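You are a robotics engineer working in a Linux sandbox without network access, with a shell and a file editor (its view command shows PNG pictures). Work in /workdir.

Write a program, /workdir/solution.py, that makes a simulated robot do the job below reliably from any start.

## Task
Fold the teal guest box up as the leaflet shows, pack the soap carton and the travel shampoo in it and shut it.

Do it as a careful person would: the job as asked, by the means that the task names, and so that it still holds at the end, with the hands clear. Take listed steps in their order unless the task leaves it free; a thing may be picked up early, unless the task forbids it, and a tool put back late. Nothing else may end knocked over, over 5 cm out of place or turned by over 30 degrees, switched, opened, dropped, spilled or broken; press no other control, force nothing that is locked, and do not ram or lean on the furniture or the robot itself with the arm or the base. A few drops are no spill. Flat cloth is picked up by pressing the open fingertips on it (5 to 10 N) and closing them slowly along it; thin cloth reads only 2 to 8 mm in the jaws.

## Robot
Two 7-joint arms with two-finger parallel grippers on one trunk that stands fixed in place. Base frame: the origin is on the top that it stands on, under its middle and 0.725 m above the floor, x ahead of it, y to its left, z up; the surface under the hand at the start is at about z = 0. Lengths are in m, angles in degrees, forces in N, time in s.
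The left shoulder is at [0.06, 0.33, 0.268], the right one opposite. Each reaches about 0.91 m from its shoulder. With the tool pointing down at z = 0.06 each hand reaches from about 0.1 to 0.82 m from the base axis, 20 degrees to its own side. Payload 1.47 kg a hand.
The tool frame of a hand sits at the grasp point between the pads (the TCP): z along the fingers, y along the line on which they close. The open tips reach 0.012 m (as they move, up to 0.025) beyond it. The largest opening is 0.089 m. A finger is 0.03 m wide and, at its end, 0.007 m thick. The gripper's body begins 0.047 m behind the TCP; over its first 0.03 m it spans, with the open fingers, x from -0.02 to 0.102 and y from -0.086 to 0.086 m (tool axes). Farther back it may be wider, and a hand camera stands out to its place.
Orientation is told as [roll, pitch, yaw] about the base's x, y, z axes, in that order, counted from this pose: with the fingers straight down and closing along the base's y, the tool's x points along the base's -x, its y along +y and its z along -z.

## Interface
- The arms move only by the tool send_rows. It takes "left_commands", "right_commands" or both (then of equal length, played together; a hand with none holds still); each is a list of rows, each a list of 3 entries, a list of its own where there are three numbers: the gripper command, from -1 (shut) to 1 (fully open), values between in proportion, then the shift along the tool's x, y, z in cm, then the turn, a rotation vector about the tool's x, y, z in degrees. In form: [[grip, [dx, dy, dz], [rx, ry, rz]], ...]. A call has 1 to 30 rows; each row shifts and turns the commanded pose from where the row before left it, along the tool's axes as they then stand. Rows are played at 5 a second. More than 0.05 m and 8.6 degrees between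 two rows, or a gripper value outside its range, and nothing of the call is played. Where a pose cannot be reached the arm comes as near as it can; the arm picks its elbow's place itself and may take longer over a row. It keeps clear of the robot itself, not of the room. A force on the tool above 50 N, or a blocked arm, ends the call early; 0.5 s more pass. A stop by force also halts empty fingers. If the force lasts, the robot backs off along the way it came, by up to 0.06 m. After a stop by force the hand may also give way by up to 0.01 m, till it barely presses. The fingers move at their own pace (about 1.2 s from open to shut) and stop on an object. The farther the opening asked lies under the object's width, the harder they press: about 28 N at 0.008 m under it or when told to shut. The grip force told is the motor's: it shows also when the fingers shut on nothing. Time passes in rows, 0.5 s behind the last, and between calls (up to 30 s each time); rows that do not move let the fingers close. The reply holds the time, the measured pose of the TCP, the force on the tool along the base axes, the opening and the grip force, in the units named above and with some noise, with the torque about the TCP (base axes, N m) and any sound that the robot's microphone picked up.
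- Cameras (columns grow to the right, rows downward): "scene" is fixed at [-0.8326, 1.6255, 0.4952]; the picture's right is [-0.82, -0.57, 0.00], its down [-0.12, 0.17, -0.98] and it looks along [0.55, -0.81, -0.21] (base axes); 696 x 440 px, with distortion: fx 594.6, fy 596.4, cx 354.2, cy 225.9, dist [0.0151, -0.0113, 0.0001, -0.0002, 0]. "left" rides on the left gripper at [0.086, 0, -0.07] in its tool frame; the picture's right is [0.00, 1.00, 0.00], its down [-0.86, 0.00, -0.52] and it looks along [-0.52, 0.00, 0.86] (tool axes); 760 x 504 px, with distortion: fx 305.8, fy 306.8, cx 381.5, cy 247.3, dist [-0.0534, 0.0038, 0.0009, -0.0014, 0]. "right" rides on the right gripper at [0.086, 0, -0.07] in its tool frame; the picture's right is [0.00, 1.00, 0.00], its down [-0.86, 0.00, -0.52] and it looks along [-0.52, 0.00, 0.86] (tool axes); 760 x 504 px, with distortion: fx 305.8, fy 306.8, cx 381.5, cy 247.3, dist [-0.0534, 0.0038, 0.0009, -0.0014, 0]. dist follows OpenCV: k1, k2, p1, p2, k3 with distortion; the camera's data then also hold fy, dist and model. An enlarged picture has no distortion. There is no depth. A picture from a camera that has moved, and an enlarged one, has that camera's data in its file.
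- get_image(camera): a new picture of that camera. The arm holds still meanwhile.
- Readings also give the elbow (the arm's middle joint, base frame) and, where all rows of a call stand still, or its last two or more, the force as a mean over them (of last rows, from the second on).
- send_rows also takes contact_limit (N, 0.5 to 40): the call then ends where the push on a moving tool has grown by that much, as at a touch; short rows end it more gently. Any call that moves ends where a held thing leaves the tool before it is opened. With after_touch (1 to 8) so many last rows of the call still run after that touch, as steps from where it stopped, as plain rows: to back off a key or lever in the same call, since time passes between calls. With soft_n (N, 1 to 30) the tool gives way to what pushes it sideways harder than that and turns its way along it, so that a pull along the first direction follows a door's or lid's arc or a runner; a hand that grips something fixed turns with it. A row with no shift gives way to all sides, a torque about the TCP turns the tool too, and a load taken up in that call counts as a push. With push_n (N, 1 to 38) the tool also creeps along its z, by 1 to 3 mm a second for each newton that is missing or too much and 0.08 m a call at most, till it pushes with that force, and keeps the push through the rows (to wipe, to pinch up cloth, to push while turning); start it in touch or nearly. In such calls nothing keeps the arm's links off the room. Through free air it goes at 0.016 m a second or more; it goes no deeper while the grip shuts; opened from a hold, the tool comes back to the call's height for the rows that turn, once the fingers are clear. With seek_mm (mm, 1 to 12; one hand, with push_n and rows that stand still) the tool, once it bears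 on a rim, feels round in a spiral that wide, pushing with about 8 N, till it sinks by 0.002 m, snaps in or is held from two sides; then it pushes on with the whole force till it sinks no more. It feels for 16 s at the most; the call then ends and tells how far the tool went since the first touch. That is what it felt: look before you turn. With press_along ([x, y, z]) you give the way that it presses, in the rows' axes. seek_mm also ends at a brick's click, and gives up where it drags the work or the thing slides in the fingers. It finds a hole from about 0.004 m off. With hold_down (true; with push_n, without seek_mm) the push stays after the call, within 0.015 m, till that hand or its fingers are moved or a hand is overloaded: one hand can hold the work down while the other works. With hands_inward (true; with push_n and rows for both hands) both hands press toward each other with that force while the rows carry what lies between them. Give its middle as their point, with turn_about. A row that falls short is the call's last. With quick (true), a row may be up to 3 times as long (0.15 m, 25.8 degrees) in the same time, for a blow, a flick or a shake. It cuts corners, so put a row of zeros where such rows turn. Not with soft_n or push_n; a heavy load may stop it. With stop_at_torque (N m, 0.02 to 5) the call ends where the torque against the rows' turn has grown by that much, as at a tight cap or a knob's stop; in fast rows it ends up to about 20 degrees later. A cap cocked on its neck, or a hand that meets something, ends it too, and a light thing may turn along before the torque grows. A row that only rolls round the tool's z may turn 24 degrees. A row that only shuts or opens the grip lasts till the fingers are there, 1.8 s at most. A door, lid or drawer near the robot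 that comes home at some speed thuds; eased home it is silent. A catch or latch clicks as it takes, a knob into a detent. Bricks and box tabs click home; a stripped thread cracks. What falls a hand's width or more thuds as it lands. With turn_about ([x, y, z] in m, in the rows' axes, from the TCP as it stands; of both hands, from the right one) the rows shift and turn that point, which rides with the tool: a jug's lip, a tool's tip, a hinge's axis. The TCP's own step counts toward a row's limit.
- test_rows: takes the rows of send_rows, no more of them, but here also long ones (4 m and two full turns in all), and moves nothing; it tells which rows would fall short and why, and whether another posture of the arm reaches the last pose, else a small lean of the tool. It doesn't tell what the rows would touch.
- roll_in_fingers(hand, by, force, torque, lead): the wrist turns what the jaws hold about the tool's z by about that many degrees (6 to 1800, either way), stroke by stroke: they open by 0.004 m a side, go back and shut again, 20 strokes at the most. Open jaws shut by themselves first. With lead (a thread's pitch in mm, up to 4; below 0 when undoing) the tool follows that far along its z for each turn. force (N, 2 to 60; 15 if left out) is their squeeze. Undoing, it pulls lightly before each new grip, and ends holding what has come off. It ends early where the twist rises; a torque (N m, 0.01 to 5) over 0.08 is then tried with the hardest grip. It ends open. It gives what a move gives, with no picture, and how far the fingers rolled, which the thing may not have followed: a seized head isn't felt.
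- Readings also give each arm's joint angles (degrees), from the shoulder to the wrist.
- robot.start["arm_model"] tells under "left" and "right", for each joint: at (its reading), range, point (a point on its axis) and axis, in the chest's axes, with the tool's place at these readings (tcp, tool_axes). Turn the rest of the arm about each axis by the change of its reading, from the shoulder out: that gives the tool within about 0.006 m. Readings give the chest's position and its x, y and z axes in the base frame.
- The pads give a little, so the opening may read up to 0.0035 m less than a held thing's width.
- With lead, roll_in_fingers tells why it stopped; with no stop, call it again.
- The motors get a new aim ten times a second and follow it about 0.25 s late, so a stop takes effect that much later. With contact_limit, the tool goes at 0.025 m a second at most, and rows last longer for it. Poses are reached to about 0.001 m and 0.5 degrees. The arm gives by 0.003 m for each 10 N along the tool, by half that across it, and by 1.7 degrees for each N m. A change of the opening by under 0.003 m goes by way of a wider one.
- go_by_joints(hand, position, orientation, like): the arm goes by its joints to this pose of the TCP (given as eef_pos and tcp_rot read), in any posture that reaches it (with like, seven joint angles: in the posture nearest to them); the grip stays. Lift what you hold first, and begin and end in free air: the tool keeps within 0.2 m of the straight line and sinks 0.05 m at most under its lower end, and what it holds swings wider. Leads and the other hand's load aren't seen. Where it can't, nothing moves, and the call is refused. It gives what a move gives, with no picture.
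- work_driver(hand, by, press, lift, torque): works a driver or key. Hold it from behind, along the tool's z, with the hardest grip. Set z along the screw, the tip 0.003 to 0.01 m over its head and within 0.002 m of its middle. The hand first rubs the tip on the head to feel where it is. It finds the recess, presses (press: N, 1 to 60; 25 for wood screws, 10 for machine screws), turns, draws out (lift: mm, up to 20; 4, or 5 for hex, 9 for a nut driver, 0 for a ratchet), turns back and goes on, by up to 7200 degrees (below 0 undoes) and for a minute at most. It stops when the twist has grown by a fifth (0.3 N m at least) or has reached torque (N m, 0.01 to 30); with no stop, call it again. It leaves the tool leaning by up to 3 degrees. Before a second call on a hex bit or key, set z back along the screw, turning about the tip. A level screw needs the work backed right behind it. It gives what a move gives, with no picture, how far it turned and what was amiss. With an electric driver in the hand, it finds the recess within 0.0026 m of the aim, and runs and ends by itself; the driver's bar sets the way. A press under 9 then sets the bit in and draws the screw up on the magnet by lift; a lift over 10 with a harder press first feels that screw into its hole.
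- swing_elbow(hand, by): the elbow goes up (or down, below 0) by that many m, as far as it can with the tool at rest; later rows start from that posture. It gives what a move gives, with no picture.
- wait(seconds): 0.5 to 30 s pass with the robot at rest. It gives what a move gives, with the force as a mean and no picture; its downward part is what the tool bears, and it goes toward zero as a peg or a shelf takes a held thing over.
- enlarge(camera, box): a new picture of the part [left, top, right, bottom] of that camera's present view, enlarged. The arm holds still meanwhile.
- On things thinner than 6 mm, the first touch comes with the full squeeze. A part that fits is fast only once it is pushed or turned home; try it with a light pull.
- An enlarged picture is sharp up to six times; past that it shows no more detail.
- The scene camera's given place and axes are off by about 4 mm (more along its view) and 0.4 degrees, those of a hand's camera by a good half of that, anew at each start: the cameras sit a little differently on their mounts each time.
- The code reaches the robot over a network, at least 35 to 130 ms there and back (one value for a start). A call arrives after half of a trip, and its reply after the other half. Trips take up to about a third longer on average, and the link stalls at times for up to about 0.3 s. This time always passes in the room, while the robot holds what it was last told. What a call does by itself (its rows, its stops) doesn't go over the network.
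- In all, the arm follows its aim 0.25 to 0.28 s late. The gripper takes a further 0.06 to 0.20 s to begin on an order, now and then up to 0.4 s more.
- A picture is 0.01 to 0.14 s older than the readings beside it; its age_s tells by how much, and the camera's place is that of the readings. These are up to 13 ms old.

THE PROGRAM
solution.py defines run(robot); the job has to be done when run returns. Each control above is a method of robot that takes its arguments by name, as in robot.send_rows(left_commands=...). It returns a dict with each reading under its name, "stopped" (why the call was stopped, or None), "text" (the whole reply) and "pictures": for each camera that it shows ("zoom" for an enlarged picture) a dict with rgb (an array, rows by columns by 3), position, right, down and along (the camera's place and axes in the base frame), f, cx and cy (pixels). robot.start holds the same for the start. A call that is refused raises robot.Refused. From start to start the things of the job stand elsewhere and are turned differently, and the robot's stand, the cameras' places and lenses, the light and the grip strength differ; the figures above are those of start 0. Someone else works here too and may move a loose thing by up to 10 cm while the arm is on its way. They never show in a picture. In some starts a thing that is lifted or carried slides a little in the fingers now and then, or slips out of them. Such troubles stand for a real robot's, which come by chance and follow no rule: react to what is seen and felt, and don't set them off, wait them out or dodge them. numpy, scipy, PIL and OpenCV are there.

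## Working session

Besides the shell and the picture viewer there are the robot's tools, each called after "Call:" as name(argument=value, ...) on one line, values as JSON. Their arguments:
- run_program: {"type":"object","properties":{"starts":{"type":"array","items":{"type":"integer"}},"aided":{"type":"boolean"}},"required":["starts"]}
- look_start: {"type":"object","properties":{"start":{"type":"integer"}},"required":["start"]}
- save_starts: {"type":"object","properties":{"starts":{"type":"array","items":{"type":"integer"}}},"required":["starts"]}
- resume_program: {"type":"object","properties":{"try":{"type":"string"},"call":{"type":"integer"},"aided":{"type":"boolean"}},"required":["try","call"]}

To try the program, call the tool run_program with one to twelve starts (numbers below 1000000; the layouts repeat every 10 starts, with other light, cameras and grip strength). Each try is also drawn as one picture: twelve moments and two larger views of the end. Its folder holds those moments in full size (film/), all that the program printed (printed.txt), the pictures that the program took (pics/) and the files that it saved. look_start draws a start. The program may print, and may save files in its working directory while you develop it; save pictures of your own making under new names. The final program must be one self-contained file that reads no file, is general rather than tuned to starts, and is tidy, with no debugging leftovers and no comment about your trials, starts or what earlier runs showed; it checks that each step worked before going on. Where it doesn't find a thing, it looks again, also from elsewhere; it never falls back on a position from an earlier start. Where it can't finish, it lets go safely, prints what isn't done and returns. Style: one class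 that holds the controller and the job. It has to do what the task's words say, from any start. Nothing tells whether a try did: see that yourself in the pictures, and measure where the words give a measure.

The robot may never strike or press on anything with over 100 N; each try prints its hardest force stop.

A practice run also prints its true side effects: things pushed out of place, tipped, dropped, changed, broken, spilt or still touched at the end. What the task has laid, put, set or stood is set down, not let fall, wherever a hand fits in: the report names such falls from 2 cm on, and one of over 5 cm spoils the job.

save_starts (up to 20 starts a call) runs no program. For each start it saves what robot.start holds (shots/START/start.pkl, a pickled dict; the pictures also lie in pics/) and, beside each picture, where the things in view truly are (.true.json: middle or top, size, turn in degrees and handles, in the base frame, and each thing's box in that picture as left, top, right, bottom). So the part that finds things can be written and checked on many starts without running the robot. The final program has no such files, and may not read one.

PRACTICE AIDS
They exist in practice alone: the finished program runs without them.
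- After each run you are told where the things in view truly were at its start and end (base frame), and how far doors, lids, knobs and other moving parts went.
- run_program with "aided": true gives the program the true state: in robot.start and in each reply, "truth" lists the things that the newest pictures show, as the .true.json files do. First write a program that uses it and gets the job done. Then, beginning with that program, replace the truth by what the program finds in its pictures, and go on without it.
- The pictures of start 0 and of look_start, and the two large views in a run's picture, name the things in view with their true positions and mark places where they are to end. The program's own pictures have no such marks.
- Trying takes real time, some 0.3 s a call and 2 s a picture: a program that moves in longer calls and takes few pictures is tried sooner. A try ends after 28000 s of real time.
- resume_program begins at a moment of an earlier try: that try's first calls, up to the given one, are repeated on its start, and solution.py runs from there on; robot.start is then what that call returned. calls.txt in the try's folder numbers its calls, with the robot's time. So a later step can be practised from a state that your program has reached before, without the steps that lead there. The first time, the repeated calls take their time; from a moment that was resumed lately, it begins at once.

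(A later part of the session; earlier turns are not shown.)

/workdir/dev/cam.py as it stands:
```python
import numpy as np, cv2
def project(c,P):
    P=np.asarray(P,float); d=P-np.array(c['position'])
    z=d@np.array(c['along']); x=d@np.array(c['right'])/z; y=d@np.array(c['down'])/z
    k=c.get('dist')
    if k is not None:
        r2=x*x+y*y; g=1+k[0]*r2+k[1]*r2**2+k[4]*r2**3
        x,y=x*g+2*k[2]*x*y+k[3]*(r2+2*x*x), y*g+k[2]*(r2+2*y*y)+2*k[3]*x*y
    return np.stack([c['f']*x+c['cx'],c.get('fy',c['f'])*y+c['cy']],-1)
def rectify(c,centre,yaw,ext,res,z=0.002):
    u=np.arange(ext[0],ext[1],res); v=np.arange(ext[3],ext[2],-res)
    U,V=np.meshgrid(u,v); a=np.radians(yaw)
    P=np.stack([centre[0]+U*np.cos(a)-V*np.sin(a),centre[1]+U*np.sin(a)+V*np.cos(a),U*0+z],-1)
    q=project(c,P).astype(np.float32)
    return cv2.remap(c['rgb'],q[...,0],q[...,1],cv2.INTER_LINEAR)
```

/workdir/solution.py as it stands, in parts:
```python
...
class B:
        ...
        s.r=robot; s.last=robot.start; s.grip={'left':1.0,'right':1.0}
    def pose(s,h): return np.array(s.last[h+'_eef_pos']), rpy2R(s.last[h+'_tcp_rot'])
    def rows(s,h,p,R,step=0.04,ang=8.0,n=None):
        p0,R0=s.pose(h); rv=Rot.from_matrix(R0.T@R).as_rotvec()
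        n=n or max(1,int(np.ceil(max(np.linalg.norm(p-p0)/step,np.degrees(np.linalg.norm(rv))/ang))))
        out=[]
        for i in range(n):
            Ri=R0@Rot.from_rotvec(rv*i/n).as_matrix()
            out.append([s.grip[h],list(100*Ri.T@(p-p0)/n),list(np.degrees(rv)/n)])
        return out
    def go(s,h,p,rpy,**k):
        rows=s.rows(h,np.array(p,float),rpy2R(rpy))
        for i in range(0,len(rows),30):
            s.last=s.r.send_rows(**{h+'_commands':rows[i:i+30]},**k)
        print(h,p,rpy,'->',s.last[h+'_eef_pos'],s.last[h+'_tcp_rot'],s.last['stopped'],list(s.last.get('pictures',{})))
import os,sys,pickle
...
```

View /tmp/a.png

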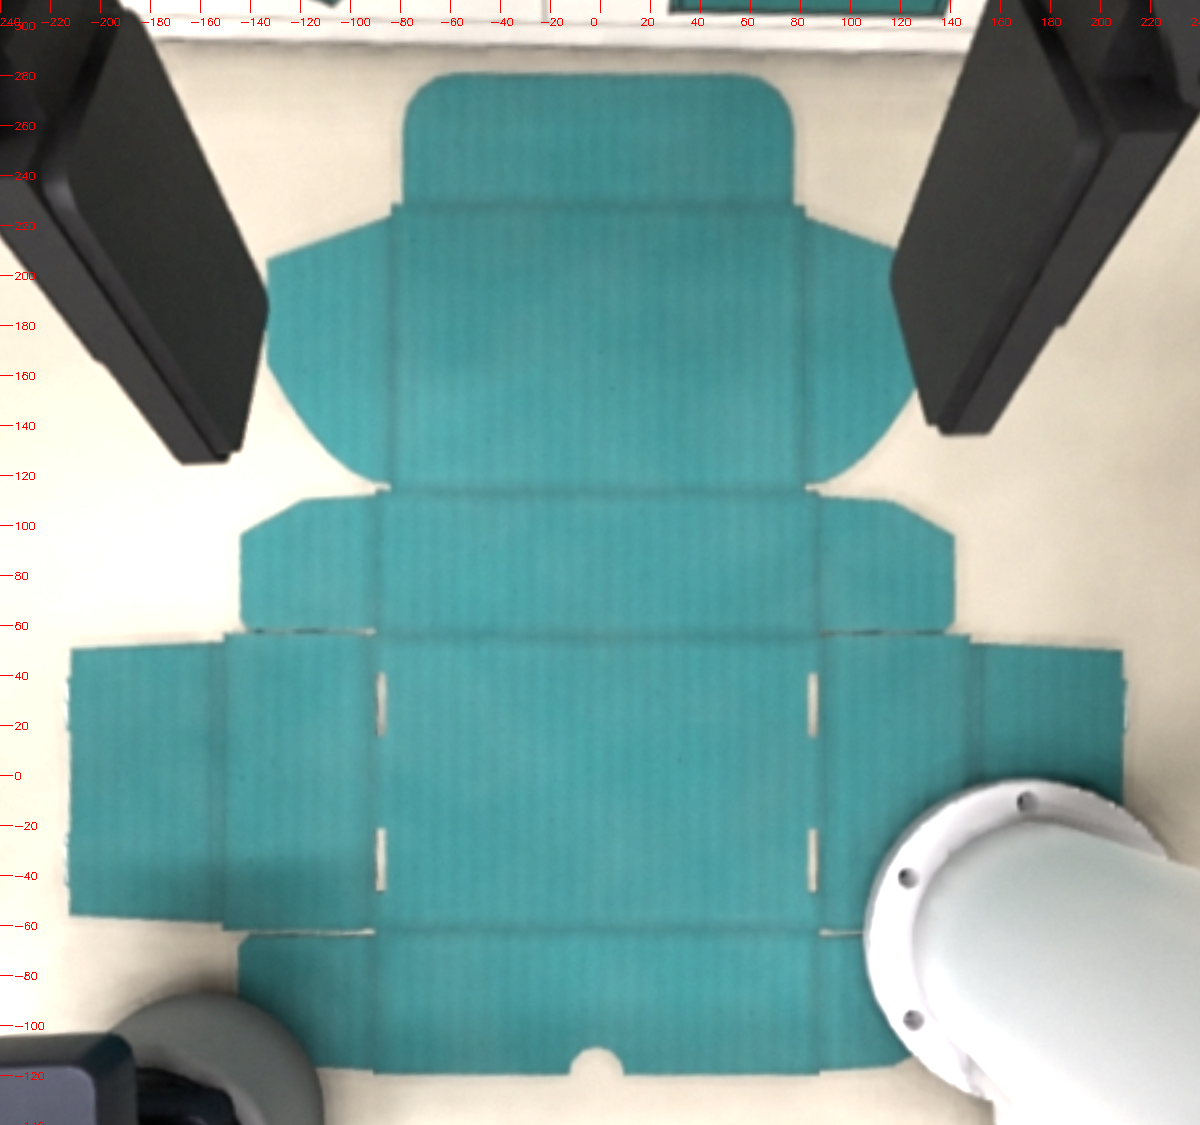

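```bash
cd /workdir
cat > dev/lib.py <<'EOF'
import time, pickle
import numpy as np, cv2
from scipy.spatial.transform import Rotation as Rot
from PIL import Image
np.set_printoptions(precision=4,suppress=True,linewidth=200)
DOWN=np.diag([-1.0,1.0,-1.0])
A=lambda *a: np.array(a,float)
def rpy2R(rpy): return Rot.from_euler('xyz',rpy,degrees=True).as_matrix()@DOWN
def R2rpy(R): return Rot.from_matrix(R@DOWN.T).as_euler('xyz',degrees=True)
def rot(axis,deg):
    axis=np.array(axis,float); return Rot.from_rotvec(axis/np.linalg.norm(axis)*np.radians(deg)).as_matrix()
def project(c,P):
    P=np.asarray(P,float); d=P-np.array(c['position'])
    z=d@np.array(c['along']); x=d@np.array(c['right'])/z; y=d@np.array(c['down'])/z
    k=c.get('dist')
    if k is not None:
        r2=x*x+y*y; g=1+k[0]*r2+k[1]*r2**2+k[4]*r2**3
        x,y=x*g+2*k[2]*x*y+k[3]*(r2+2*x*x), y*g+k[2]*(r2+2*y*y)+2*k[3]*x*y
    return np.stack([c['f']*x+c['cx'],c.get('fy',c['f'])*y+c['cy']],-1)
HANDS=('left','right')
class B:
    def __init__(s,robot):
        s.r=robot; s.last=robot.start; s.t0=time.time(); s.shots=[]; s.truth={}
        s.grip={h:float(np.clip(s.last[h+'_gripper_width']/0.0445-1,-1,1)) for h in HANDS}
        for h in HANDS:
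            if s.grip[h]>0.97: s.grip[h]=1.0
            if s.grip[h]<-0.9: s.grip[h]=-1.0
        s.cmd={h:s.pose(h) for h in HANDS}
        s.note(s.last); s.ncalls=0
        s.scene=robot.start.get('pictures',{}).get('scene')
    def note(s,r):
        for t in r.get('truth',[]): s.truth[t['name'].replace('teal guest box ','')]=t
    def pose(s,h): return np.array(s.last[h+'_eef_pos']), rpy2R(s.last[h+'_tcp_rot'])
    def force(s,h): return np.array(s.last[h+'_ft_force'])
    def sync(s,h): s.cmd[h]=s.pose(h)
    def send(s,paths,**k):
        """paths: hand -> list of (p,R,grip), one per row"""
        n=max(len(v) for v in paths.values())
        paths={h:list(v)+[v[-1]]*(n-len(v)) for h,v in paths.items()}
        for i in range(0,n,30):
            kw={}
            for h,v in paths.items():
                p0,R0=s.cmd[h]; rows=[]
                for p,R,g in v[i:i+30]:
                    rows.append([float(g),[float(x) for x in 100*R0.T@(p-p0)],[float(x) for x in Rot.from_matrix(R0.T@R).as_rotvec(degrees=True)]])
                    p0,R0=p,R; s.grip[h]=g
                s.cmd[h]=(p0,R0); kw[h+'_commands']=rows
            s.last=s.r.send_rows(**kw,**k); s.note(s.last); s.ncalls+=1
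            if s.last['stopped'] or 'push_n' in k or 'soft_n' in k:
                for h in paths: s.sync(h)
            if s.last['stopped']: return s.last['stopped']
    def line(s,h,wps,step=0.04,ang=8.0,start=None):
        p0,R0=start or s.cmd[h]; g=s.grip[h]; out=[]
        for w in wps:
            p=p0 if w[0] is None else np.array(w[0],float); R=R0 if len(w)<2 or w[1] is None else w[1]
            if len(w)>2: g=w[2]
            rv=Rot.from_matrix(R0.T@R).as_rotvec()
            n=max(1,int(np.ceil(max(np.linalg.norm(p-p0)/step,np.degrees(np.linalg.norm(rv))/ang)-1e-6)))
            out+=[(p0+(p-p0)*i/n,R0@Rot.from_rotvec(rv*i/n).as_matrix(),g) for i in range(1,n+1)]
            p0,R0=p,R
        return out
    def go(s,h,*wps,step=0.04,ang=8.0,**k):
        return s.send({h:s.line(h,wps,step,ang)},**k)
    def wait(s,t=0.5):
        s.last=s.r.wait(seconds=t); s.note(s.last); s.ncalls+=1
    def log(s,tag,*hs):
        for h in hs:
            p,R=s.pose(h)
            print(f"[{s.ncalls} {s.last['clock']:.0f}s/{time.time()-s.t0:.0f}r] {tag} {h[0]} p={p} e={1000*(p-s.cmd[h][0]).round(4)} rpy={s.last[h+'_tcp_rot']} F={s.last[h+'_ft_force']} w={s.last[h+'_gripper_width']}",s.last['stopped'] or '')
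    def zoom(s,centre,half=0.2,tag='',cam='scene'):
        c=s.scene if cam=='scene' else None
        if c is None:
            r=s.r.get_image(camera=cam); s.ncalls+=1; c=r['pictures'][cam]
            if cam=='scene': s.scene=c
        q=project(c,centre); w=half*c['f']/np.linalg.norm(np.array(centre)-c['position']); H,W=c['rgb'].shape[:2]
        box=[max(0,q[0]-w),max(0,q[1]-w*0.63),min(W,q[0]+w),min(H,q[1]+w*0.63)]
        r=s.r.enlarge(camera=cam,box=[int(x) for x in box]); s.ncalls+=1; s.note(r)
        s.keep(r['pictures']['zoom']['rgb'],tag); s.angles(r,tag); return r
    def pic(s,cam,tag=''):
        r=s.r.get_image(camera=cam); s.ncalls+=1; s.note(r); s.keep(r['pictures'][cam]['rgb'],tag); s.angles(r,tag); return r['pictures'][cam]
    def angles(s,r,tag=''):
        if 'truth' not in r: return
        o=[]
        for t in sorted(r['truth'],key=lambda t:t['name']):
            if 'now' in t and abs(t['now'])>0.5: o.append(''.join(w[0] for w in t['name'].split()[3:]).upper()+('' if t['name'].split()[-1]!='wing' else 'g')+f"={t['now']:.0f}")
            if t['name']=='teal guest box': o.insert(0,f"box={t['centre']} yaw={t['yaw']} tilt={t['tilt']}")
        print(f'   <{s.ncalls}> {tag}:',' '.join(o))
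    def keep(s,rgb,tag):
        im=cv2.resize(np.ascontiguousarray(rgb),(600,380),interpolation=cv2.INTER_AREA); cv2.putText(im,f'{s.ncalls} {tag}',(5,20),0,0.6,(255,0,0),2); s.shots.append(im)
        ims=s.shots[-12:]; ims=ims+[ims[0]*0]*(-len(ims)%3)
        Image.fromarray(np.vstack([np.hstack(ims[i:i+3]) for i in range(0,len(ims),3)])).save('sheet.png')
    def box(s):
        t=s.truth['teal guest box']; return A(t['centre'][0],t['centre'][1],0),rot([0,0,1],t['yaw'])
EOF
cat > dev/mk.sh <<'EOF'
#!/bin/bash
cd /workdir; cat dev/lib.py "$@" > solution.py
EOF
chmod +x dev/mk.sh
cat > dev/e.py <<'EOF'
def run(robot):
    b=B(robot); h='right'; c,Rb=b.box(); R=rpy2R([0,0,0])
    b.go(h,(A(0.25,-0.15,0.2),R,1),(A(0.25,-0.15,0.04),R)); b.log('above',h)
    for g in (1,0.0,-0.6,-1):
        b.go(h,(A(0.25,-0.15,0.035),R,g)); b.go(h,(None,None,g)); b.log('above',h)
        b.go(h,(A(0.25,-0.15,0.0),R,g),step=0.002,contact_limit=3); b.log('touch',h)
        b.wait(); b.log('wait',h)
    print(b.last['text'])
    p=b.cmd[h][0]
    b.go(h,(p-A(0,0,0.004),R),step=0.002); b.log('press',h)
    for i in range(3):
        b.go(h,(None,None)); b.log('zero',h)
    b.zoom(b.cmd[h][0],0.08,'closed tips')
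    b.go(h,(p-A(0,0,0.001),R),step=0.002); b.wait(); b.log('press less',h)
    for i in range(4):
        b.go(h,(b.cmd[h][0]+A(0,0.004,0),R),step=0.002); b.log('slide on table',h)
    b.go(h,(A(0.25,-0.15,0.1),R),(c+A(0.02,-0.03,0.1),R),(c+A(0.02,-0.03,0.035),R)); b.log('over box',h)
    b.go(h,(c+A(0.02,-0.03,0.0),R),step=0.002,contact_limit=3); b.log('touch',h)
    b.wait(); b.log('wait',h)
    b.zoom(c,0.3,'before')
    for i in range(5):
        b.go(h,(b.cmd[h][0]+A(0.002,-0.006,0),R),step=0.004); b.log('drag',h)
    b.go(h,(b.cmd[h][0]+A(0.02,-0.06,0),R),step=0.006); b.log('drag',h)
    b.zoom(c,0.3,'after')
EOF
dev/mk.sh dev/e.py
```

```text
(no output)
```

Call:
run_program(starts=[1], aided=true)

```text
start 1: the program ran to its end; ended at 52 s after 39 calls; force stops 0; side effects: none; picture: runs/005_start1/film.png
truly, at the start (base frame, m): teal guest box middle [0.199, 0.208, 0.001], turned 73.0 degrees; soap carton middle [0.16, -0.071, 0.012], turned 161.0 degrees; teal guest box inside top [0.195, 0.209, 0.002], turned 73.0 degrees; travel shampoo middle [0.102, 0.669, 0.011], turned 112.0 degrees; teal guest box front wall middle [0.282, 0.182, 0.001], turned to 0.0 degrees (shut 90.0, open 0.0); teal guest box left front ear middle [0.246, 0.074, 0.001], turned to -0.0 degrees (shut 90.0, open 0.0); teal guest box right front ear middle [0.315, 0.292, 0.001], turned to -0.0 degrees (shut 90.0, open 0.0); teal guest box left outer wall middle [0.163, 0.094, 0.001], turned to -0.0 degrees (shut 90.0, open 0.0); teal guest box left wall top middle [0.153, 0.064, 0.001], turned to 0.0 degrees (shut 90.0, open 0.0); teal guest box left inner wall middle [0.144, 0.034, 0.001], turned to 0.0 degrees (shut 90.0, open 0.0); teal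 guest box right outer wall middle [0.234, 0.323, 0.001], turned to -0.0 degrees (shut 90.0, open 0.0); teal guest box right wall top middle [0.244, 0.353, 0.001], turned to 0.0 degrees (shut 90.0, open 0.0)
truly, at the end (base frame, m): teal guest box middle [0.2, 0.206, 0.001], turned 72.0 degrees; soap carton middle [0.16, -0.071, 0.012], turned 161.0 degrees; teal guest box inside top [0.196, 0.207, 0.002], turned 72.0 degrees; travel shampoo middle [0.102, 0.669, 0.011], turned 112.0 degrees; teal guest box left front ear middle [0.247, 0.071, 0.001], turned to -0.0 degrees (shut 90.0, open 0.0); teal guest box left outer wall middle [0.164, 0.092, 0.001], turned to 0.0 degrees (shut 90.0, open 0.0); teal guest box left wall top middle [0.154, 0.062, 0.001], turned to -0.0 degrees (shut 90.0, open 0.0); teal guest box front wall middle [0.283, 0.18, 0.001], turned to 0.0 degrees (shut 90.0, open 0.0); teal guest box left inner wall middle [0.145, 0.032, 0.001], turned to -0.0 degrees (shut 90.0, open 0.0); teal guest box left back ear middle [0.084, 0.123, 0.001], turned to 0.0 degrees (shut 90.0, open 0.0); teal guest box back wall middle [0.116, 0.232, 0.001], turned to -0.0 degrees (shut 90.0, open 0.0); teal guest box right front ear middle [0.316, 0.289, 0.001], turned to -0.0 degrees (shut 90.0, open 0.0); teal guest box right outer wall middle [0.236, 0.32, 0.001], turned to 0.0 degrees (shut 90.0, open 0.0); teal guest box left lid wing middle [0.001, 0.159, 0.001], turned to 0.0 degrees (shut 90.0, open 0.0); teal guest box right wall top middle [0.245, 0.35, 0.001], turned to -0.0 degrees (shut 90.0, open 0.0); teal guest box right back ear middle [0.152, 0.341, 0.001], turned to 0.0 degrees (shut 90.0, open 0.0)
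truly, parts that move: teal guest box front wall turns from 90 (shut) to 0 (open) degrees: 0 at the start, 0 to 0 on the way, 0 at the end; teal guest box left front ear turns from 90 (shut) to 0 (open) degrees: -0 at the start, -0 to -0 on the way, -0 at the end; teal guest box right front ear turns from 90 (shut) to 0 (open) degrees: -0 at the start, -0 to -0 on the way, -0 at the end; teal guest box left outer wall turns from 90 (shut) to 0 (open) degrees: -0 at the start, -0 to -0 on the way, 0 at the end; teal guest box left wall top turns from 90 (shut) to 0 (open) degrees: 0 at the start, 0 to 0 on the way, -0 at the end; teal guest box left inner wall turns from 90 (shut) to 0 (open) degrees: 0 at the start, 0 to 0 on the way, -0 at the end; teal guest box right outer wall turns from 90 (shut) to 0 (open) degrees: -0 at the start, -0 to -0 on the way, 0 at the end; teal guest box right wall top turns from 90 (shut) to 0 (open) degrees: 0 at the start, 0 to 0 on the way, -0 at the end
s: [[1.0, 0.0, 0.0], [0.0, 1.0, 0.0], [0.0, 0.0, 1.0]]
[18 28s/31r] press r p=[ 0.25   -0.1502  0.0243] e=[0.  0.  3.8] rpy=[0.1, -0.1, 0.0] F=[-2.0, -3.1, 9.4] w=0.0002 
[19 29s/32r] zero r p=[ 0.25   -0.1502  0.0243] e=[0.  0.  3.8] rpy=[0.1, -0.1, 0.0] F=[-2.8, -2.3, 9.8] w=0.0002 
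[20 30s/33r] zero r p=[ 0.25   -0.1502  0.0243] e=[0.  0.  3.8] rpy=[0.1, -0.1, 0.0] F=[-3.4, -3.2, 10.4] w=0.0002 
[21 30s/34r] zero r p=[ 0.25   -0.1502  0.0243] e=[0.  0.  3.8] rpy=[0.1, -0.1, 0.0] F=[-3.5, -2.8, 9.7] w=0.0002 
   <22> closed tips: box=[0.199, 0.208, 0.001] yaw=73.0 tilt=0
[24 33s/39r] press less r p=[ 0.2499 -0.1502  0.0244] e=[-0.1  0.   0.9] rpy=[0.1, -0.1, 0.0] F=[0.0, -1.8, 3.1] w=0.0002 
[25 34s/41r] slide on table r p=[ 0.2497 -0.1467  0.0244] e=[-0.3 -0.5  0.9] rpy=[0.0, -0.1, 0.0] F=[0.4, -3.6, 6.4] w=0.0002 
[26 35s/42r] slide on table r p=[ 0.2501 -0.1429  0.0244] e=[ 0.1 -0.7  0.9] rpy=[0.0, -0.1, 0.1] F=[0.1, -1.4, 5.0] w=0.0002 
[27 36s/43r] slide on table r p=[ 0.25   -0.1388  0.0244] e=[ 0.  -0.6  0.9] rpy=[0.0, -0.1, 0.1] F=[0.1, -2.5, 4.6] w=0.0002 
[28 37s/44r] slide on table r p=[ 0.2505 -0.135   0.0243] e=[ 0.5 -0.8  0.8] rpy=[0.0, -0.1, 0.1] F=[-0.7, -2.0, 4.5] w=0.0002 
[29 40s/48r] over box r p=[0.2203 0.1781 0.0345] e=[ 1.3  0.1 -0.5] rpy=[0.1, -0.2, 0.0] F=[-0.5, -0.4, -0.5] w=0.0002 
[30 42s/51r] touch r p=[0.2182 0.1777 0.0263] e=[0. 0. 0.] rpy=[0.1, -0.2, 0.0] F=[-0.3, 0.3, 0.9] w=0.0002 stopped in row 6 (right hand): the force on the tool changed by as much as was asked; the commanded pose now lies on the row's line, as far along as the tool got
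[31 44s/53r] wait r p=[0.2181 0.1777 0.0263] e=[-0.1  0.   0. ] rpy=[0.1, -0.2, 0.0] F=[-0.2, -0.7, 0.4] w=0.0002 
   <32> before: box=[0.199, 0.208, 0.001] yaw=73.0 tilt=0
[33 45s/58r] drag r p=[0.2209 0.1723 0.0264] e=[0.7 0.6 0.1] rpy=[0.1, -0.2, 0.0] F=[0.7, 1.1, -0.5] w=0.0002 
[34 46s/60r] drag r p=[0.2233 0.1659 0.0264] e=[1.1 0.2 0.1] rpy=[0.1, -0.2, 0.0] F=[-0.4, 0.1, 0.2] w=0.0002 
[35 47s/63r] drag r p=[0.2255 0.1597 0.0263] e=[1.3 0.  0. ] rpy=[0.1, -0.2, 0.0] F=[0.2, -0.7, 0.4] w=0.0002 
[36 48s/65r] drag r p=[0.2271 0.1537 0.0264] e=[0.9 0.  0.1] rpy=[0.2, -0.2, 0.0] F=[0.3, 0.7, -0.4] w=0.0002 
[37 49s/67r] drag r p=[0.2296 0.1477 0.0267] e=[1.4 0.  0.4] rpy=[0.1, -0.2, 0.0] F=[0.4, -0.2, -0.8] w=0.0002 
[38 52s/71r] drag r p=[0.249  0.0872 0.0265] e=[ 0.8 -0.5  0.2] rpy=[0.2, -0.2, 0.0] F=[0.2, -0.1, 0.3] w=0.0002 
   <39> after: box=[0.2, 0.206, 0.001] yaw=72.0 tilt=0
```

```bash
cd /workdir; head -18 runs/005_start1/printed.txt | cut -c1-170
```

```text
[1 4s/3r] above r p=[ 0.2506 -0.1497  0.0399] e=[ 0.6  0.3 -0.1] rpy=[0.0, 0.0, 0.0] F=[1.0, 0.3, 0.1] w=0.0889 
[3 6s/7r] above r p=[ 0.2501 -0.1501  0.0355] e=[ 0.1 -0.1  0.5] rpy=[0.0, 0.0, 0.0] F=[0.7, 0.4, -0.3] w=0.0889 
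[4 10s/10r] touch r p=[ 0.2497 -0.1489  0.0122] e=[0. 0. 0.] rpy=[0.0, 0.0, 0.0] F=[0.1, -0.5, 1.4] w=0.0889 stopped in row 14 (right hand): the force on the tool changed
[5 11s/11r] wait r p=[ 0.2497 -0.1489  0.0122] e=[0. 0. 0.] rpy=[0.0, 0.0, 0.0] F=[0.2, -0.4, 0.6] w=0.0889 
[7 13s/14r] above r p=[ 0.2497 -0.1504  0.0353] e=[-0.3 -0.4  0.3] rpy=[0.1, -0.2, 0.0] F=[-0.5, -0.6, 0.7] w=0.0448 
[8 15s/16r] touch r p=[ 0.2501 -0.1502  0.0236] e=[0. 0. 0.] rpy=[0.1, -0.2, 0.0] F=[-0.5, 0.0, 0.6] w=0.0448 stopped in row 8 (right hand): the force on the tool changed
[9 16s/17r] wait r p=[ 0.2502 -0.1503  0.0237] e=[ 0.1 -0.1  0.1] rpy=[0.1, -0.2, 0.0] F=[-0.5, 0.0, -0.3] w=0.0448 
[11 18s/20r] above r p=[ 0.2492 -0.1507  0.0349] e=[-0.8 -0.7 -0.1] rpy=[-0.1, 0.2, 0.0] F=[-0.1, 0.2, -1.0] w=0.0179 
[12 20s/22r] touch r p=[ 0.2502 -0.1499  0.0253] e=[0. 0. 0.] rpy=[-0.1, 0.2, 0.0] F=[0.4, 0.3, 1.2] w=0.0179 stopped in row 7 (right hand): the force on the tool changed
[13 22s/23r] wait r p=[ 0.2503 -0.1499  0.0253] e=[0.1 0.  0. ] rpy=[-0.1, 0.2, 0.0] F=[0.1, -0.1, 0.1] w=0.0179 
[15 24s/26r] above r p=[ 0.25   -0.1504  0.0339] e=[ 0.  -0.4 -1.1] rpy=[-0.1, 0.2, 0.0] F=[-0.3, 0.5, -0.4] w=0.0002 
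[16 26s/28r] touch r p=[ 0.25   -0.1502  0.0245] e=[0. 0. 0.] rpy=[-0.1, 0.2, 0.0] F=[0.4, 0.1, 0.3] w=0.0002 stopped in row 7 (right hand): the force on the tool changed
[17 27s/29r] wait r p=[ 0.25   -0.1502  0.0245] e=[0. 0. 0.] rpy=[-0.1, 0.2, 0.0] F=[0.5, 0.8, 1.0] w=0.0002 
clock: 27.0
left_eef_pos: [0.0683, 0.7305, 0.3409]
left_tcp_rot: [0.0, 0.0, 0.0]
left_ft_force: [-0.9, -0.1, -0.1]
left_mean force: [0.22, -0.05, 0.02]
```

View /workdir/runs/005_start1/sheet.png

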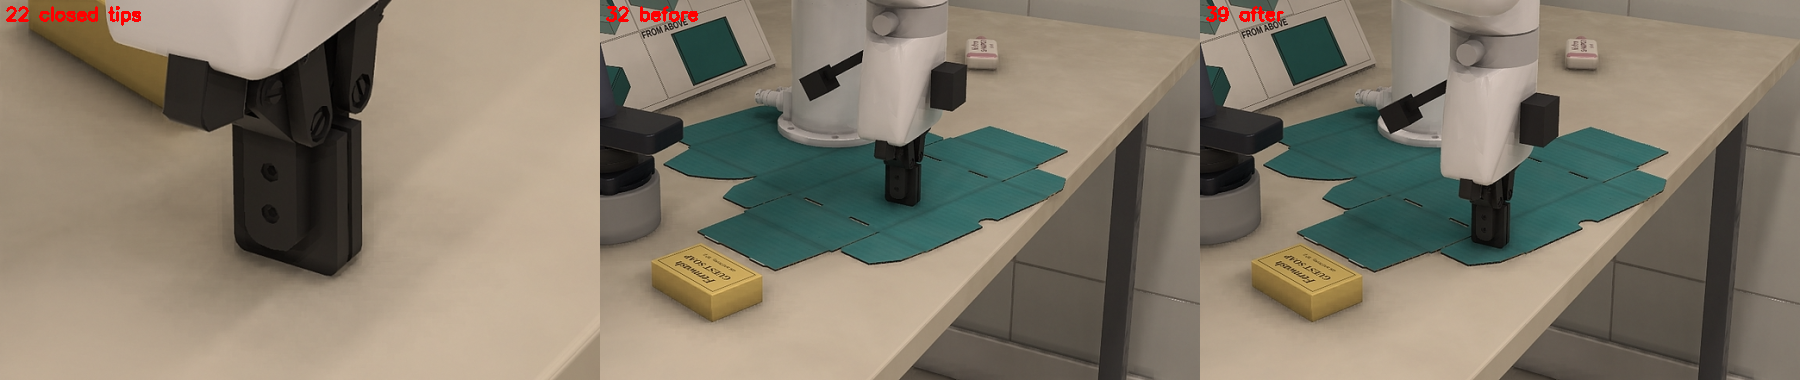

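```bash
cd /workdir
python3 - <<'EOF'
import sys,pickle,json; sys.path.insert(0,'dev')
from cam import *
from PIL import Image
ims=[]
res=0.0027
for i in range(10):
    s=pickle.load(open(f'shots/{i}/start.pkl','rb'))
    c=s['pictures']['scene']
    im=rectify(c,[0,0],-90,[-0.8,0.8,-0.5,0.7],res,z=0).copy()
    def px(x,y): return int((0.8-y)/res),int((0.7-x)/res)
    for x in np.arange(-0.4,0.7,0.1):
        cv2.line(im,px(x,0.8),px(x,0.77),(255,0,0),1); cv2.putText(im,f'{x:.1f}',px(x,0.76),0,0.35,(255,0,0),1)
    for y in (0.33,-0.33): cv2.circle(im,px(0.06,y),int(0.063/res),(255,0,0),1)
    cv2.circle(im,px(0,0),int(0.04/res),(255,0,0),1)
    seen={}
    for cn in ['scene','right','left']:
        for t in json.load(open(f'shots/{i}/pics/000_{cn}.true.json'))['things']: seen[t['name']]=t
    for n,t in seen.items():
        if 'foot_top_z' in t:
            a=np.radians(t['yaw']); R=np.array([[np.cos(a),-np.sin(a)],[np.sin(a),np.cos(a)]])
            q=[px(*(np.array(t['centre'][:2])+R@(np.array(t['size'][:2])*k/2))) for k in np.array([[1,1],[1,-1],[-1,-1],[-1,1]])]
            cv2.polylines(im,[np.array(q)],True,(0,0,255),1)
    cv2.putText(im,str(i),(540,30),0,1,(255,0,0),2)
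    ims.append(im)
ims+= [ims[0]*0]*2
Image.fromarray(np.vstack([np.hstack(ims[r*3:r*3+3]) for r in range(4)])).save('/tmp/a.png')
EOF
```

```text
(no output)
```

View /tmp/a.png

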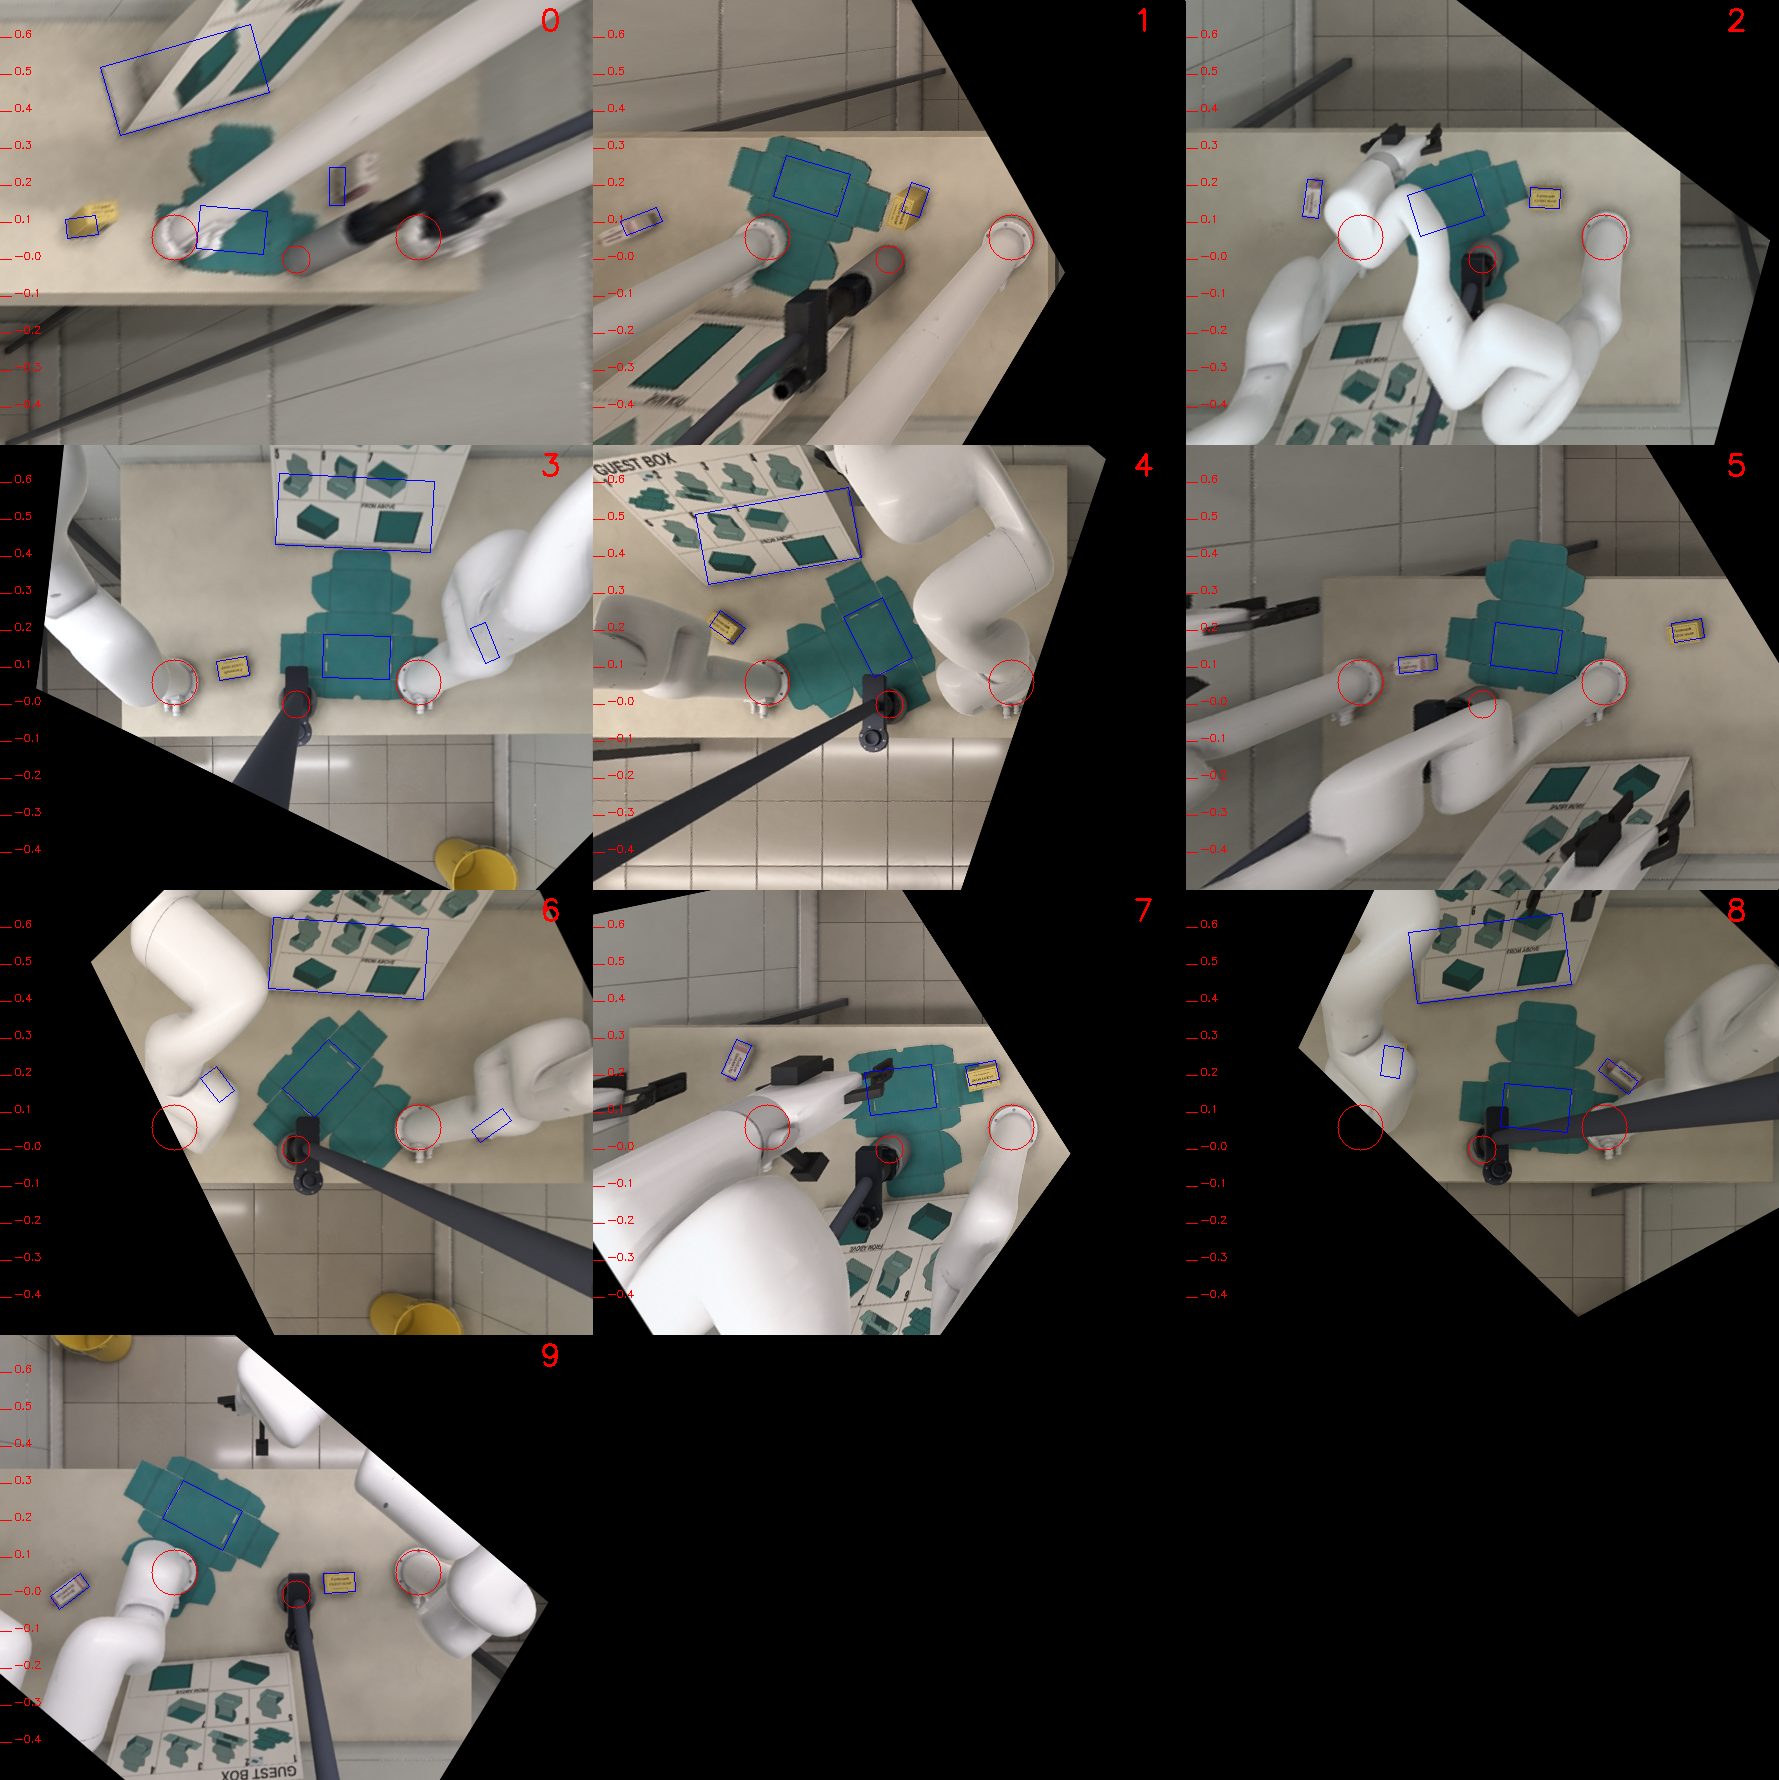

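```bash
cd /workdir
cat > dev/e.py <<'EOF'
def run(robot):
    b=B(robot); h='right'; c,Rb=b.box()
    t=b.truth['soap carton']; s=A(*t['centre']); R=rpy2R([0,0,t['yaw']-180])
    b.go(h,(A(s[0]+0.05,s[1],0.2),R,1),(A(s[0],s[1],0.1),R),(A(s[0],s[1],0.028),R)); b.log('above',h)
    b.go(h,(None,None,-0.1)); b.log('grip',h)
    b.go(h,(A(s[0],s[1],0.1),R),(A(0.27,-0.33,0.1),R),(A(0.25,-0.42,0.1),R),(A(0.25,-0.42,0.029),R)); b.go(h,(None,None,1)); b.log('put',h)
    b.go(h,(A(0.25,-0.42,0.15),R),(A(0.27,-0.2,0.15),rpy2R([0,0,0])))
    R=rpy2R([0,0,-17])
    b.go(h,(c+A(0,0,0.15),R,0.8),(c+A(0,0,0.03),R)); b.log('over box',h)
    b.go(h,(c+A(0,0,0.0),R),step=0.002,contact_limit=3); b.log('touch',h)
    p=b.cmd[h][0]-A(0,0,0.0025)
    b.go(h,(p,R),step=0.002); b.log('press',h)
    b.zoom(c,0.3,'before')
    for i in range(3):
        b.go(h,(b.cmd[h][0]+A(0.002,-0.006,0),R),step=0.004); b.log('drag',h)
    b.go(h,(A(0.22,0.1,p[2]),rpy2R([0,0,-40])),step=0.01,ang=4); b.log('drag',h)
    b.zoom(c,0.3,'after')
    b.go(h,(A(0.22,0.0,p[2]),rpy2R([0,0,-90])),step=0.01,ang=4); b.log('drag',h)
    b.zoom(A(0.2,0,0),0.3,'after')
    print(b.last['text'])
EOF
dev/mk.sh dev/e.py
```

```text
(no output)
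```

Call:
run_program(starts=[1], aided=true)

```text
start 1: the program ran to its end; ended at 29 s after 16 calls; force stops 0; side effects: guestbox is still touched; guestbox front is still touched; guestbox left side is still touched; picture: runs/006_start1/film.png
truly, at the start (base frame, m): teal guest box middle [0.199, 0.208, 0.001], turned 73.0 degrees; soap carton middle [0.16, -0.071, 0.012], turned 161.0 degrees; teal guest box inside top [0.195, 0.209, 0.002], turned 73.0 degrees; travel shampoo middle [0.102, 0.669, 0.011], turned 112.0 degrees; teal guest box front wall middle [0.282, 0.182, 0.001], turned to 0.0 degrees (shut 90.0, open 0.0); teal guest box left front ear middle [0.246, 0.074, 0.001], turned to -0.0 degrees (shut 90.0, open 0.0); teal guest box right front ear middle [0.315, 0.292, 0.001], turned to -0.0 degrees (shut 90.0, open 0.0); teal guest box left outer wall middle [0.163, 0.094, 0.001], turned to -0.0 degrees (shut 90.0, open 0.0); teal guest box left wall top middle [0.153, 0.064, 0.001], turned to 0.0 degrees (shut 90.0, open 0.0); teal guest box left inner wall middle [0.144, 0.034, 0.001], turned to 0.0 degrees (shut 90.0, open 0.0); teal guest box right outer wall middle [0.234, 0.323, 0.001], turned to -0.0 degrees (shut 90.0, open 0.0); teal guest box right wall top middle [0.244, 0.353, 0.001], turned to 0.0 degrees (shut 90.0, open 0.0)
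truly, at the end (base frame, m): teal guest box middle [0.252, 0.087, 0.001], turned 47.0 degrees; soap carton middle [0.25, -0.418, 0.012], turned 161.0 degrees; teal guest box inside top [0.249, 0.09, 0.002], turned 47.0 degrees; travel shampoo middle [0.102, 0.669, 0.011], turned 112.0 degrees; teal guest box left outer wall middle [0.17, 0.0, 0.001], turned to -0.0 degrees (shut 90.0, open 0.0); teal guest box left front ear middle [0.236, -0.055, 0.001], turned to 0.1 degrees (shut 90.0, open 0.0); teal guest box left wall top middle [0.148, -0.023, 0.001], turned to 0.1 degrees (shut 90.0, open 0.0); teal guest box front wall middle [0.315, 0.027, 0.001], turned to 0.0 degrees (shut 90.0, open 0.0); teal guest box left inner wall middle [0.127, -0.046, 0.001], turned to 0.0 degrees (shut 90.0, open 0.0); teal guest box left back ear middle [0.111, 0.063, 0.001], turned to 0.0 degrees (shut 90.0, open 0.0); teal guest box back wall middle [0.188, 0.147, 0.001], turned to -0.0 degrees (shut 90.0, open 0.0); teal guest box right front ear middle [0.393, 0.111, 0.001], turned to 0.0 degrees (shut 90.0, open 0.0); teal guest box right outer wall middle [0.334, 0.174, 0.001], turned to -0.0 degrees (shut 90.0, open 0.0); teal guest box left lid wing middle [0.052, 0.132, 0.001], turned to 0.2 degrees (shut 90.0, open 0.0); teal guest box lid middle [0.125, 0.206, 0.001], turned to 0.0 degrees (shut 90.0, open 0.0); teal guest box right back ear middle [0.268, 0.229, 0.001], turned to 0.3 degrees (shut 90.0, open 0.0)
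truly, parts that move: teal guest box front wall turns from 90 (shut) to 0 (open) degrees: 0 at the start, 0 to 0.1 on the way, 0 at the end; teal guest box left front ear turns from 90 (shut) to 0 (open) degrees: -0 at the start, -0 to 0.1 on the way, 0.1 at the end; teal guest box right front ear turns from 90 (shut) to 0 (open) degrees: -0 at the start, -0 to -0 on the way, 0 at the end; teal guest box left outer wall turns from 90 (shut) to 0 (open) degrees: -0 at the start, -0 to -0 on the way, -0 at the end; teal guest box left wall top turns from 90 (shut) to 0 (open) degrees: 0 at the start, 0 to 0.1 on the way, 0.1 at the end; teal guest box left inner wall turns from 90 (shut) to 0 (open) degrees: 0 at the start, 0 to 0 on the way, 0 at the end; teal guest box right outer wall turns from 90 (shut) to 0 (open) degrees: -0 at the start, -0 to 0.1 on the way, -0 at the end; teal guest box right wall top turns from 90 (shut) to 0 (open) degrees: 0 at the start, 0 to 0 on the way, -0 at the end
[1 3s/3r] above r p=[ 0.1597 -0.0716  0.0277] e=[-0.3 -0.6 -0.3] rpy=[-0.4, 0.1, -19.0] F=[0.0, 0.2, 0.5] w=0.0889 
[2 5s/5r] grip r p=[ 0.16   -0.0713  0.0279] e=[ 0.  -0.3 -0.1] rpy=[-0.2, 0.0, -19.0] F=[0.5, -0.5, 1.0] w=0.0521 
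[4 10s/13r] put r p=[ 0.2497 -0.4184  0.0297] e=[-0.3  1.6  0.7] rpy=[-0.2, 0.0, -18.9] F=[0.4, 0.4, 0.6] w=0.0884 
[6 16s/19r] over box r p=[0.1961 0.2071 0.0274] e=[-2.9 -0.9 -2.6] rpy=[-0.1, -0.1, -17.0] F=[0.7, -0.3, -0.1] w=0.0801 
[7 18s/22r] touch r p=[0.1987 0.209  0.0176] e=[0. 0. 0.] rpy=[0.0, -0.1, -17.0] F=[0.0, 0.6, 0.4] w=0.0801 stopped in row 8 (right hand): the force on the tool changed by as much as was asked; the commanded pose now lies on the row's line, as far along as the tool got
[8 19s/24r] press r p=[0.1987 0.2092 0.0175] e=[0.  0.2 2.4] rpy=[0.0, -0.1, -17.0] F=[-1.2, 0.1, 2.8] w=0.0806 
   <9> before: box=[0.199, 0.208, 0.001] yaw=73.0 tilt=0
[10 21s/30r] drag r p=[0.1997 0.2046 0.0175] e=[-1.   1.6  2.4] rpy=[0.2, 0.0, -16.9] F=[-1.2, 0.8, 4.8] w=0.0806 
[11 22s/32r] drag r p=[0.2018 0.1988 0.0173] e=[-0.9  1.8  2.2] rpy=[0.2, 0.0, -17.0] F=[-0.6, 1.2, 4.3] w=0.0806 
[12 23s/36r] drag r p=[0.2036 0.1924 0.0171] e=[-1.1  1.4  2. ] rpy=[0.3, 0.0, -16.9] F=[-1.3, 2.4, 5.5] w=0.0805 
[13 26s/43r] drag r p=[0.2196 0.1006 0.0172] e=[-0.4  0.6  2.1] rpy=[0.2, 0.2, -39.8] F=[-2.0, 1.5, 6.3] w=0.0805 
   <14> after: box=[0.225, 0.157, 0.001] yaw=64.0 tilt=0
[15 29s/55r] drag r p=[0.2211 0.0007 0.0172] e=[1.1 0.7 2.1] rpy=[0.0, 0.3, -89.9] F=[0.1, 2.4, 7.8] w=0.0805 
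   <16> after: box=[0.252, 0.087, 0.001] yaw=47.0 tilt=0
clock: 29.2
left_eef_pos: [0.0682, 0.7305, 0.3409]
left_tcp_rot: [0.0, 0.0, 0.0]
left_ft_force: [0.4, -0.4, 0.0]
left_ft_torque: [0.0, -0.01, 0.01]
left_gripper_width: 0.0888
left_gripper_force: 0.0
left_joint angles: [-86.7, -15.1, -1.8, 114.1, -0.5, 81.0, 91.6]
left_elbow: [0.0573, 0.3048, 0.5663]
right_eef_pos: [0.2211, 0.0007, 0.0172]
right_tcp_rot: [0.0, 0.3, -89.9]
right_ft_force: [0.1, 2.4, 7.8]
right_ft_torque: [0.07, -0.04, 0.0]
right_gripper_width: 0.0805
right_gripper_force: 2.2
right_joint angles: [65.6, 7.5, -1.5, 150.4, 1.0, 21.9, -26.9]
right_elbow: [0.0942, -0.2478, 0.554]
right joints allow a turn about the tool's z of: [210.0, -150.0]
chest position: [-0.0, -0.0, 0.2679]
chest axes: [[1.0, 0.0, 0.0001], [0.0, 1.0, 0.0], [-0.0001, 0.0, 1.0]]
```

```bash
cd /workdir; cat > dev/e.py <<'EOF'
def run(robot):
    b=B(robot); h='right'; b.grip[h]=0.8
    p,R=b.pose(h)
    b.go(h,(p+A(0,0,0.05),R),(A(0.25,-0.2,0.07),rpy2R([0,0,0])))
    for g,rpy in [(-1,[0,0,0]),(-1,[0,12,0]),(-1,[0,35,0]),(-1,[20,0,0]),(1,[0,0,0]),(1,[0,20,0])]:
        R=rpy2R(rpy)
        b.go(h,(A(0.25,-0.22,0.04),R,g)); b.go(h,(None,None,g))
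        b.go(h,(A(0.25,-0.22,0.0),R),step=0.004,contact_limit=3); b.log(f'touch {g} {rpy}',h)
        b.go(h,(b.cmd[h][0]-A(0,0,0.005),R),step=0.002)
        mu=[]
        for i in range(4):
            b.go(h,(b.cmd[h][0]+A(0,0.012,0),R),step=0.004); F=b.force(h); mu.append((F.round(1).tolist(),round(float(-F[1]/F[2]),2)))
        print('   ',mu[1:])
        b.go(h,(b.cmd[h][0]+A(0,0,0.015),R))
EOF
dev/mk.sh dev/e.py
```

```text
(no output)
```

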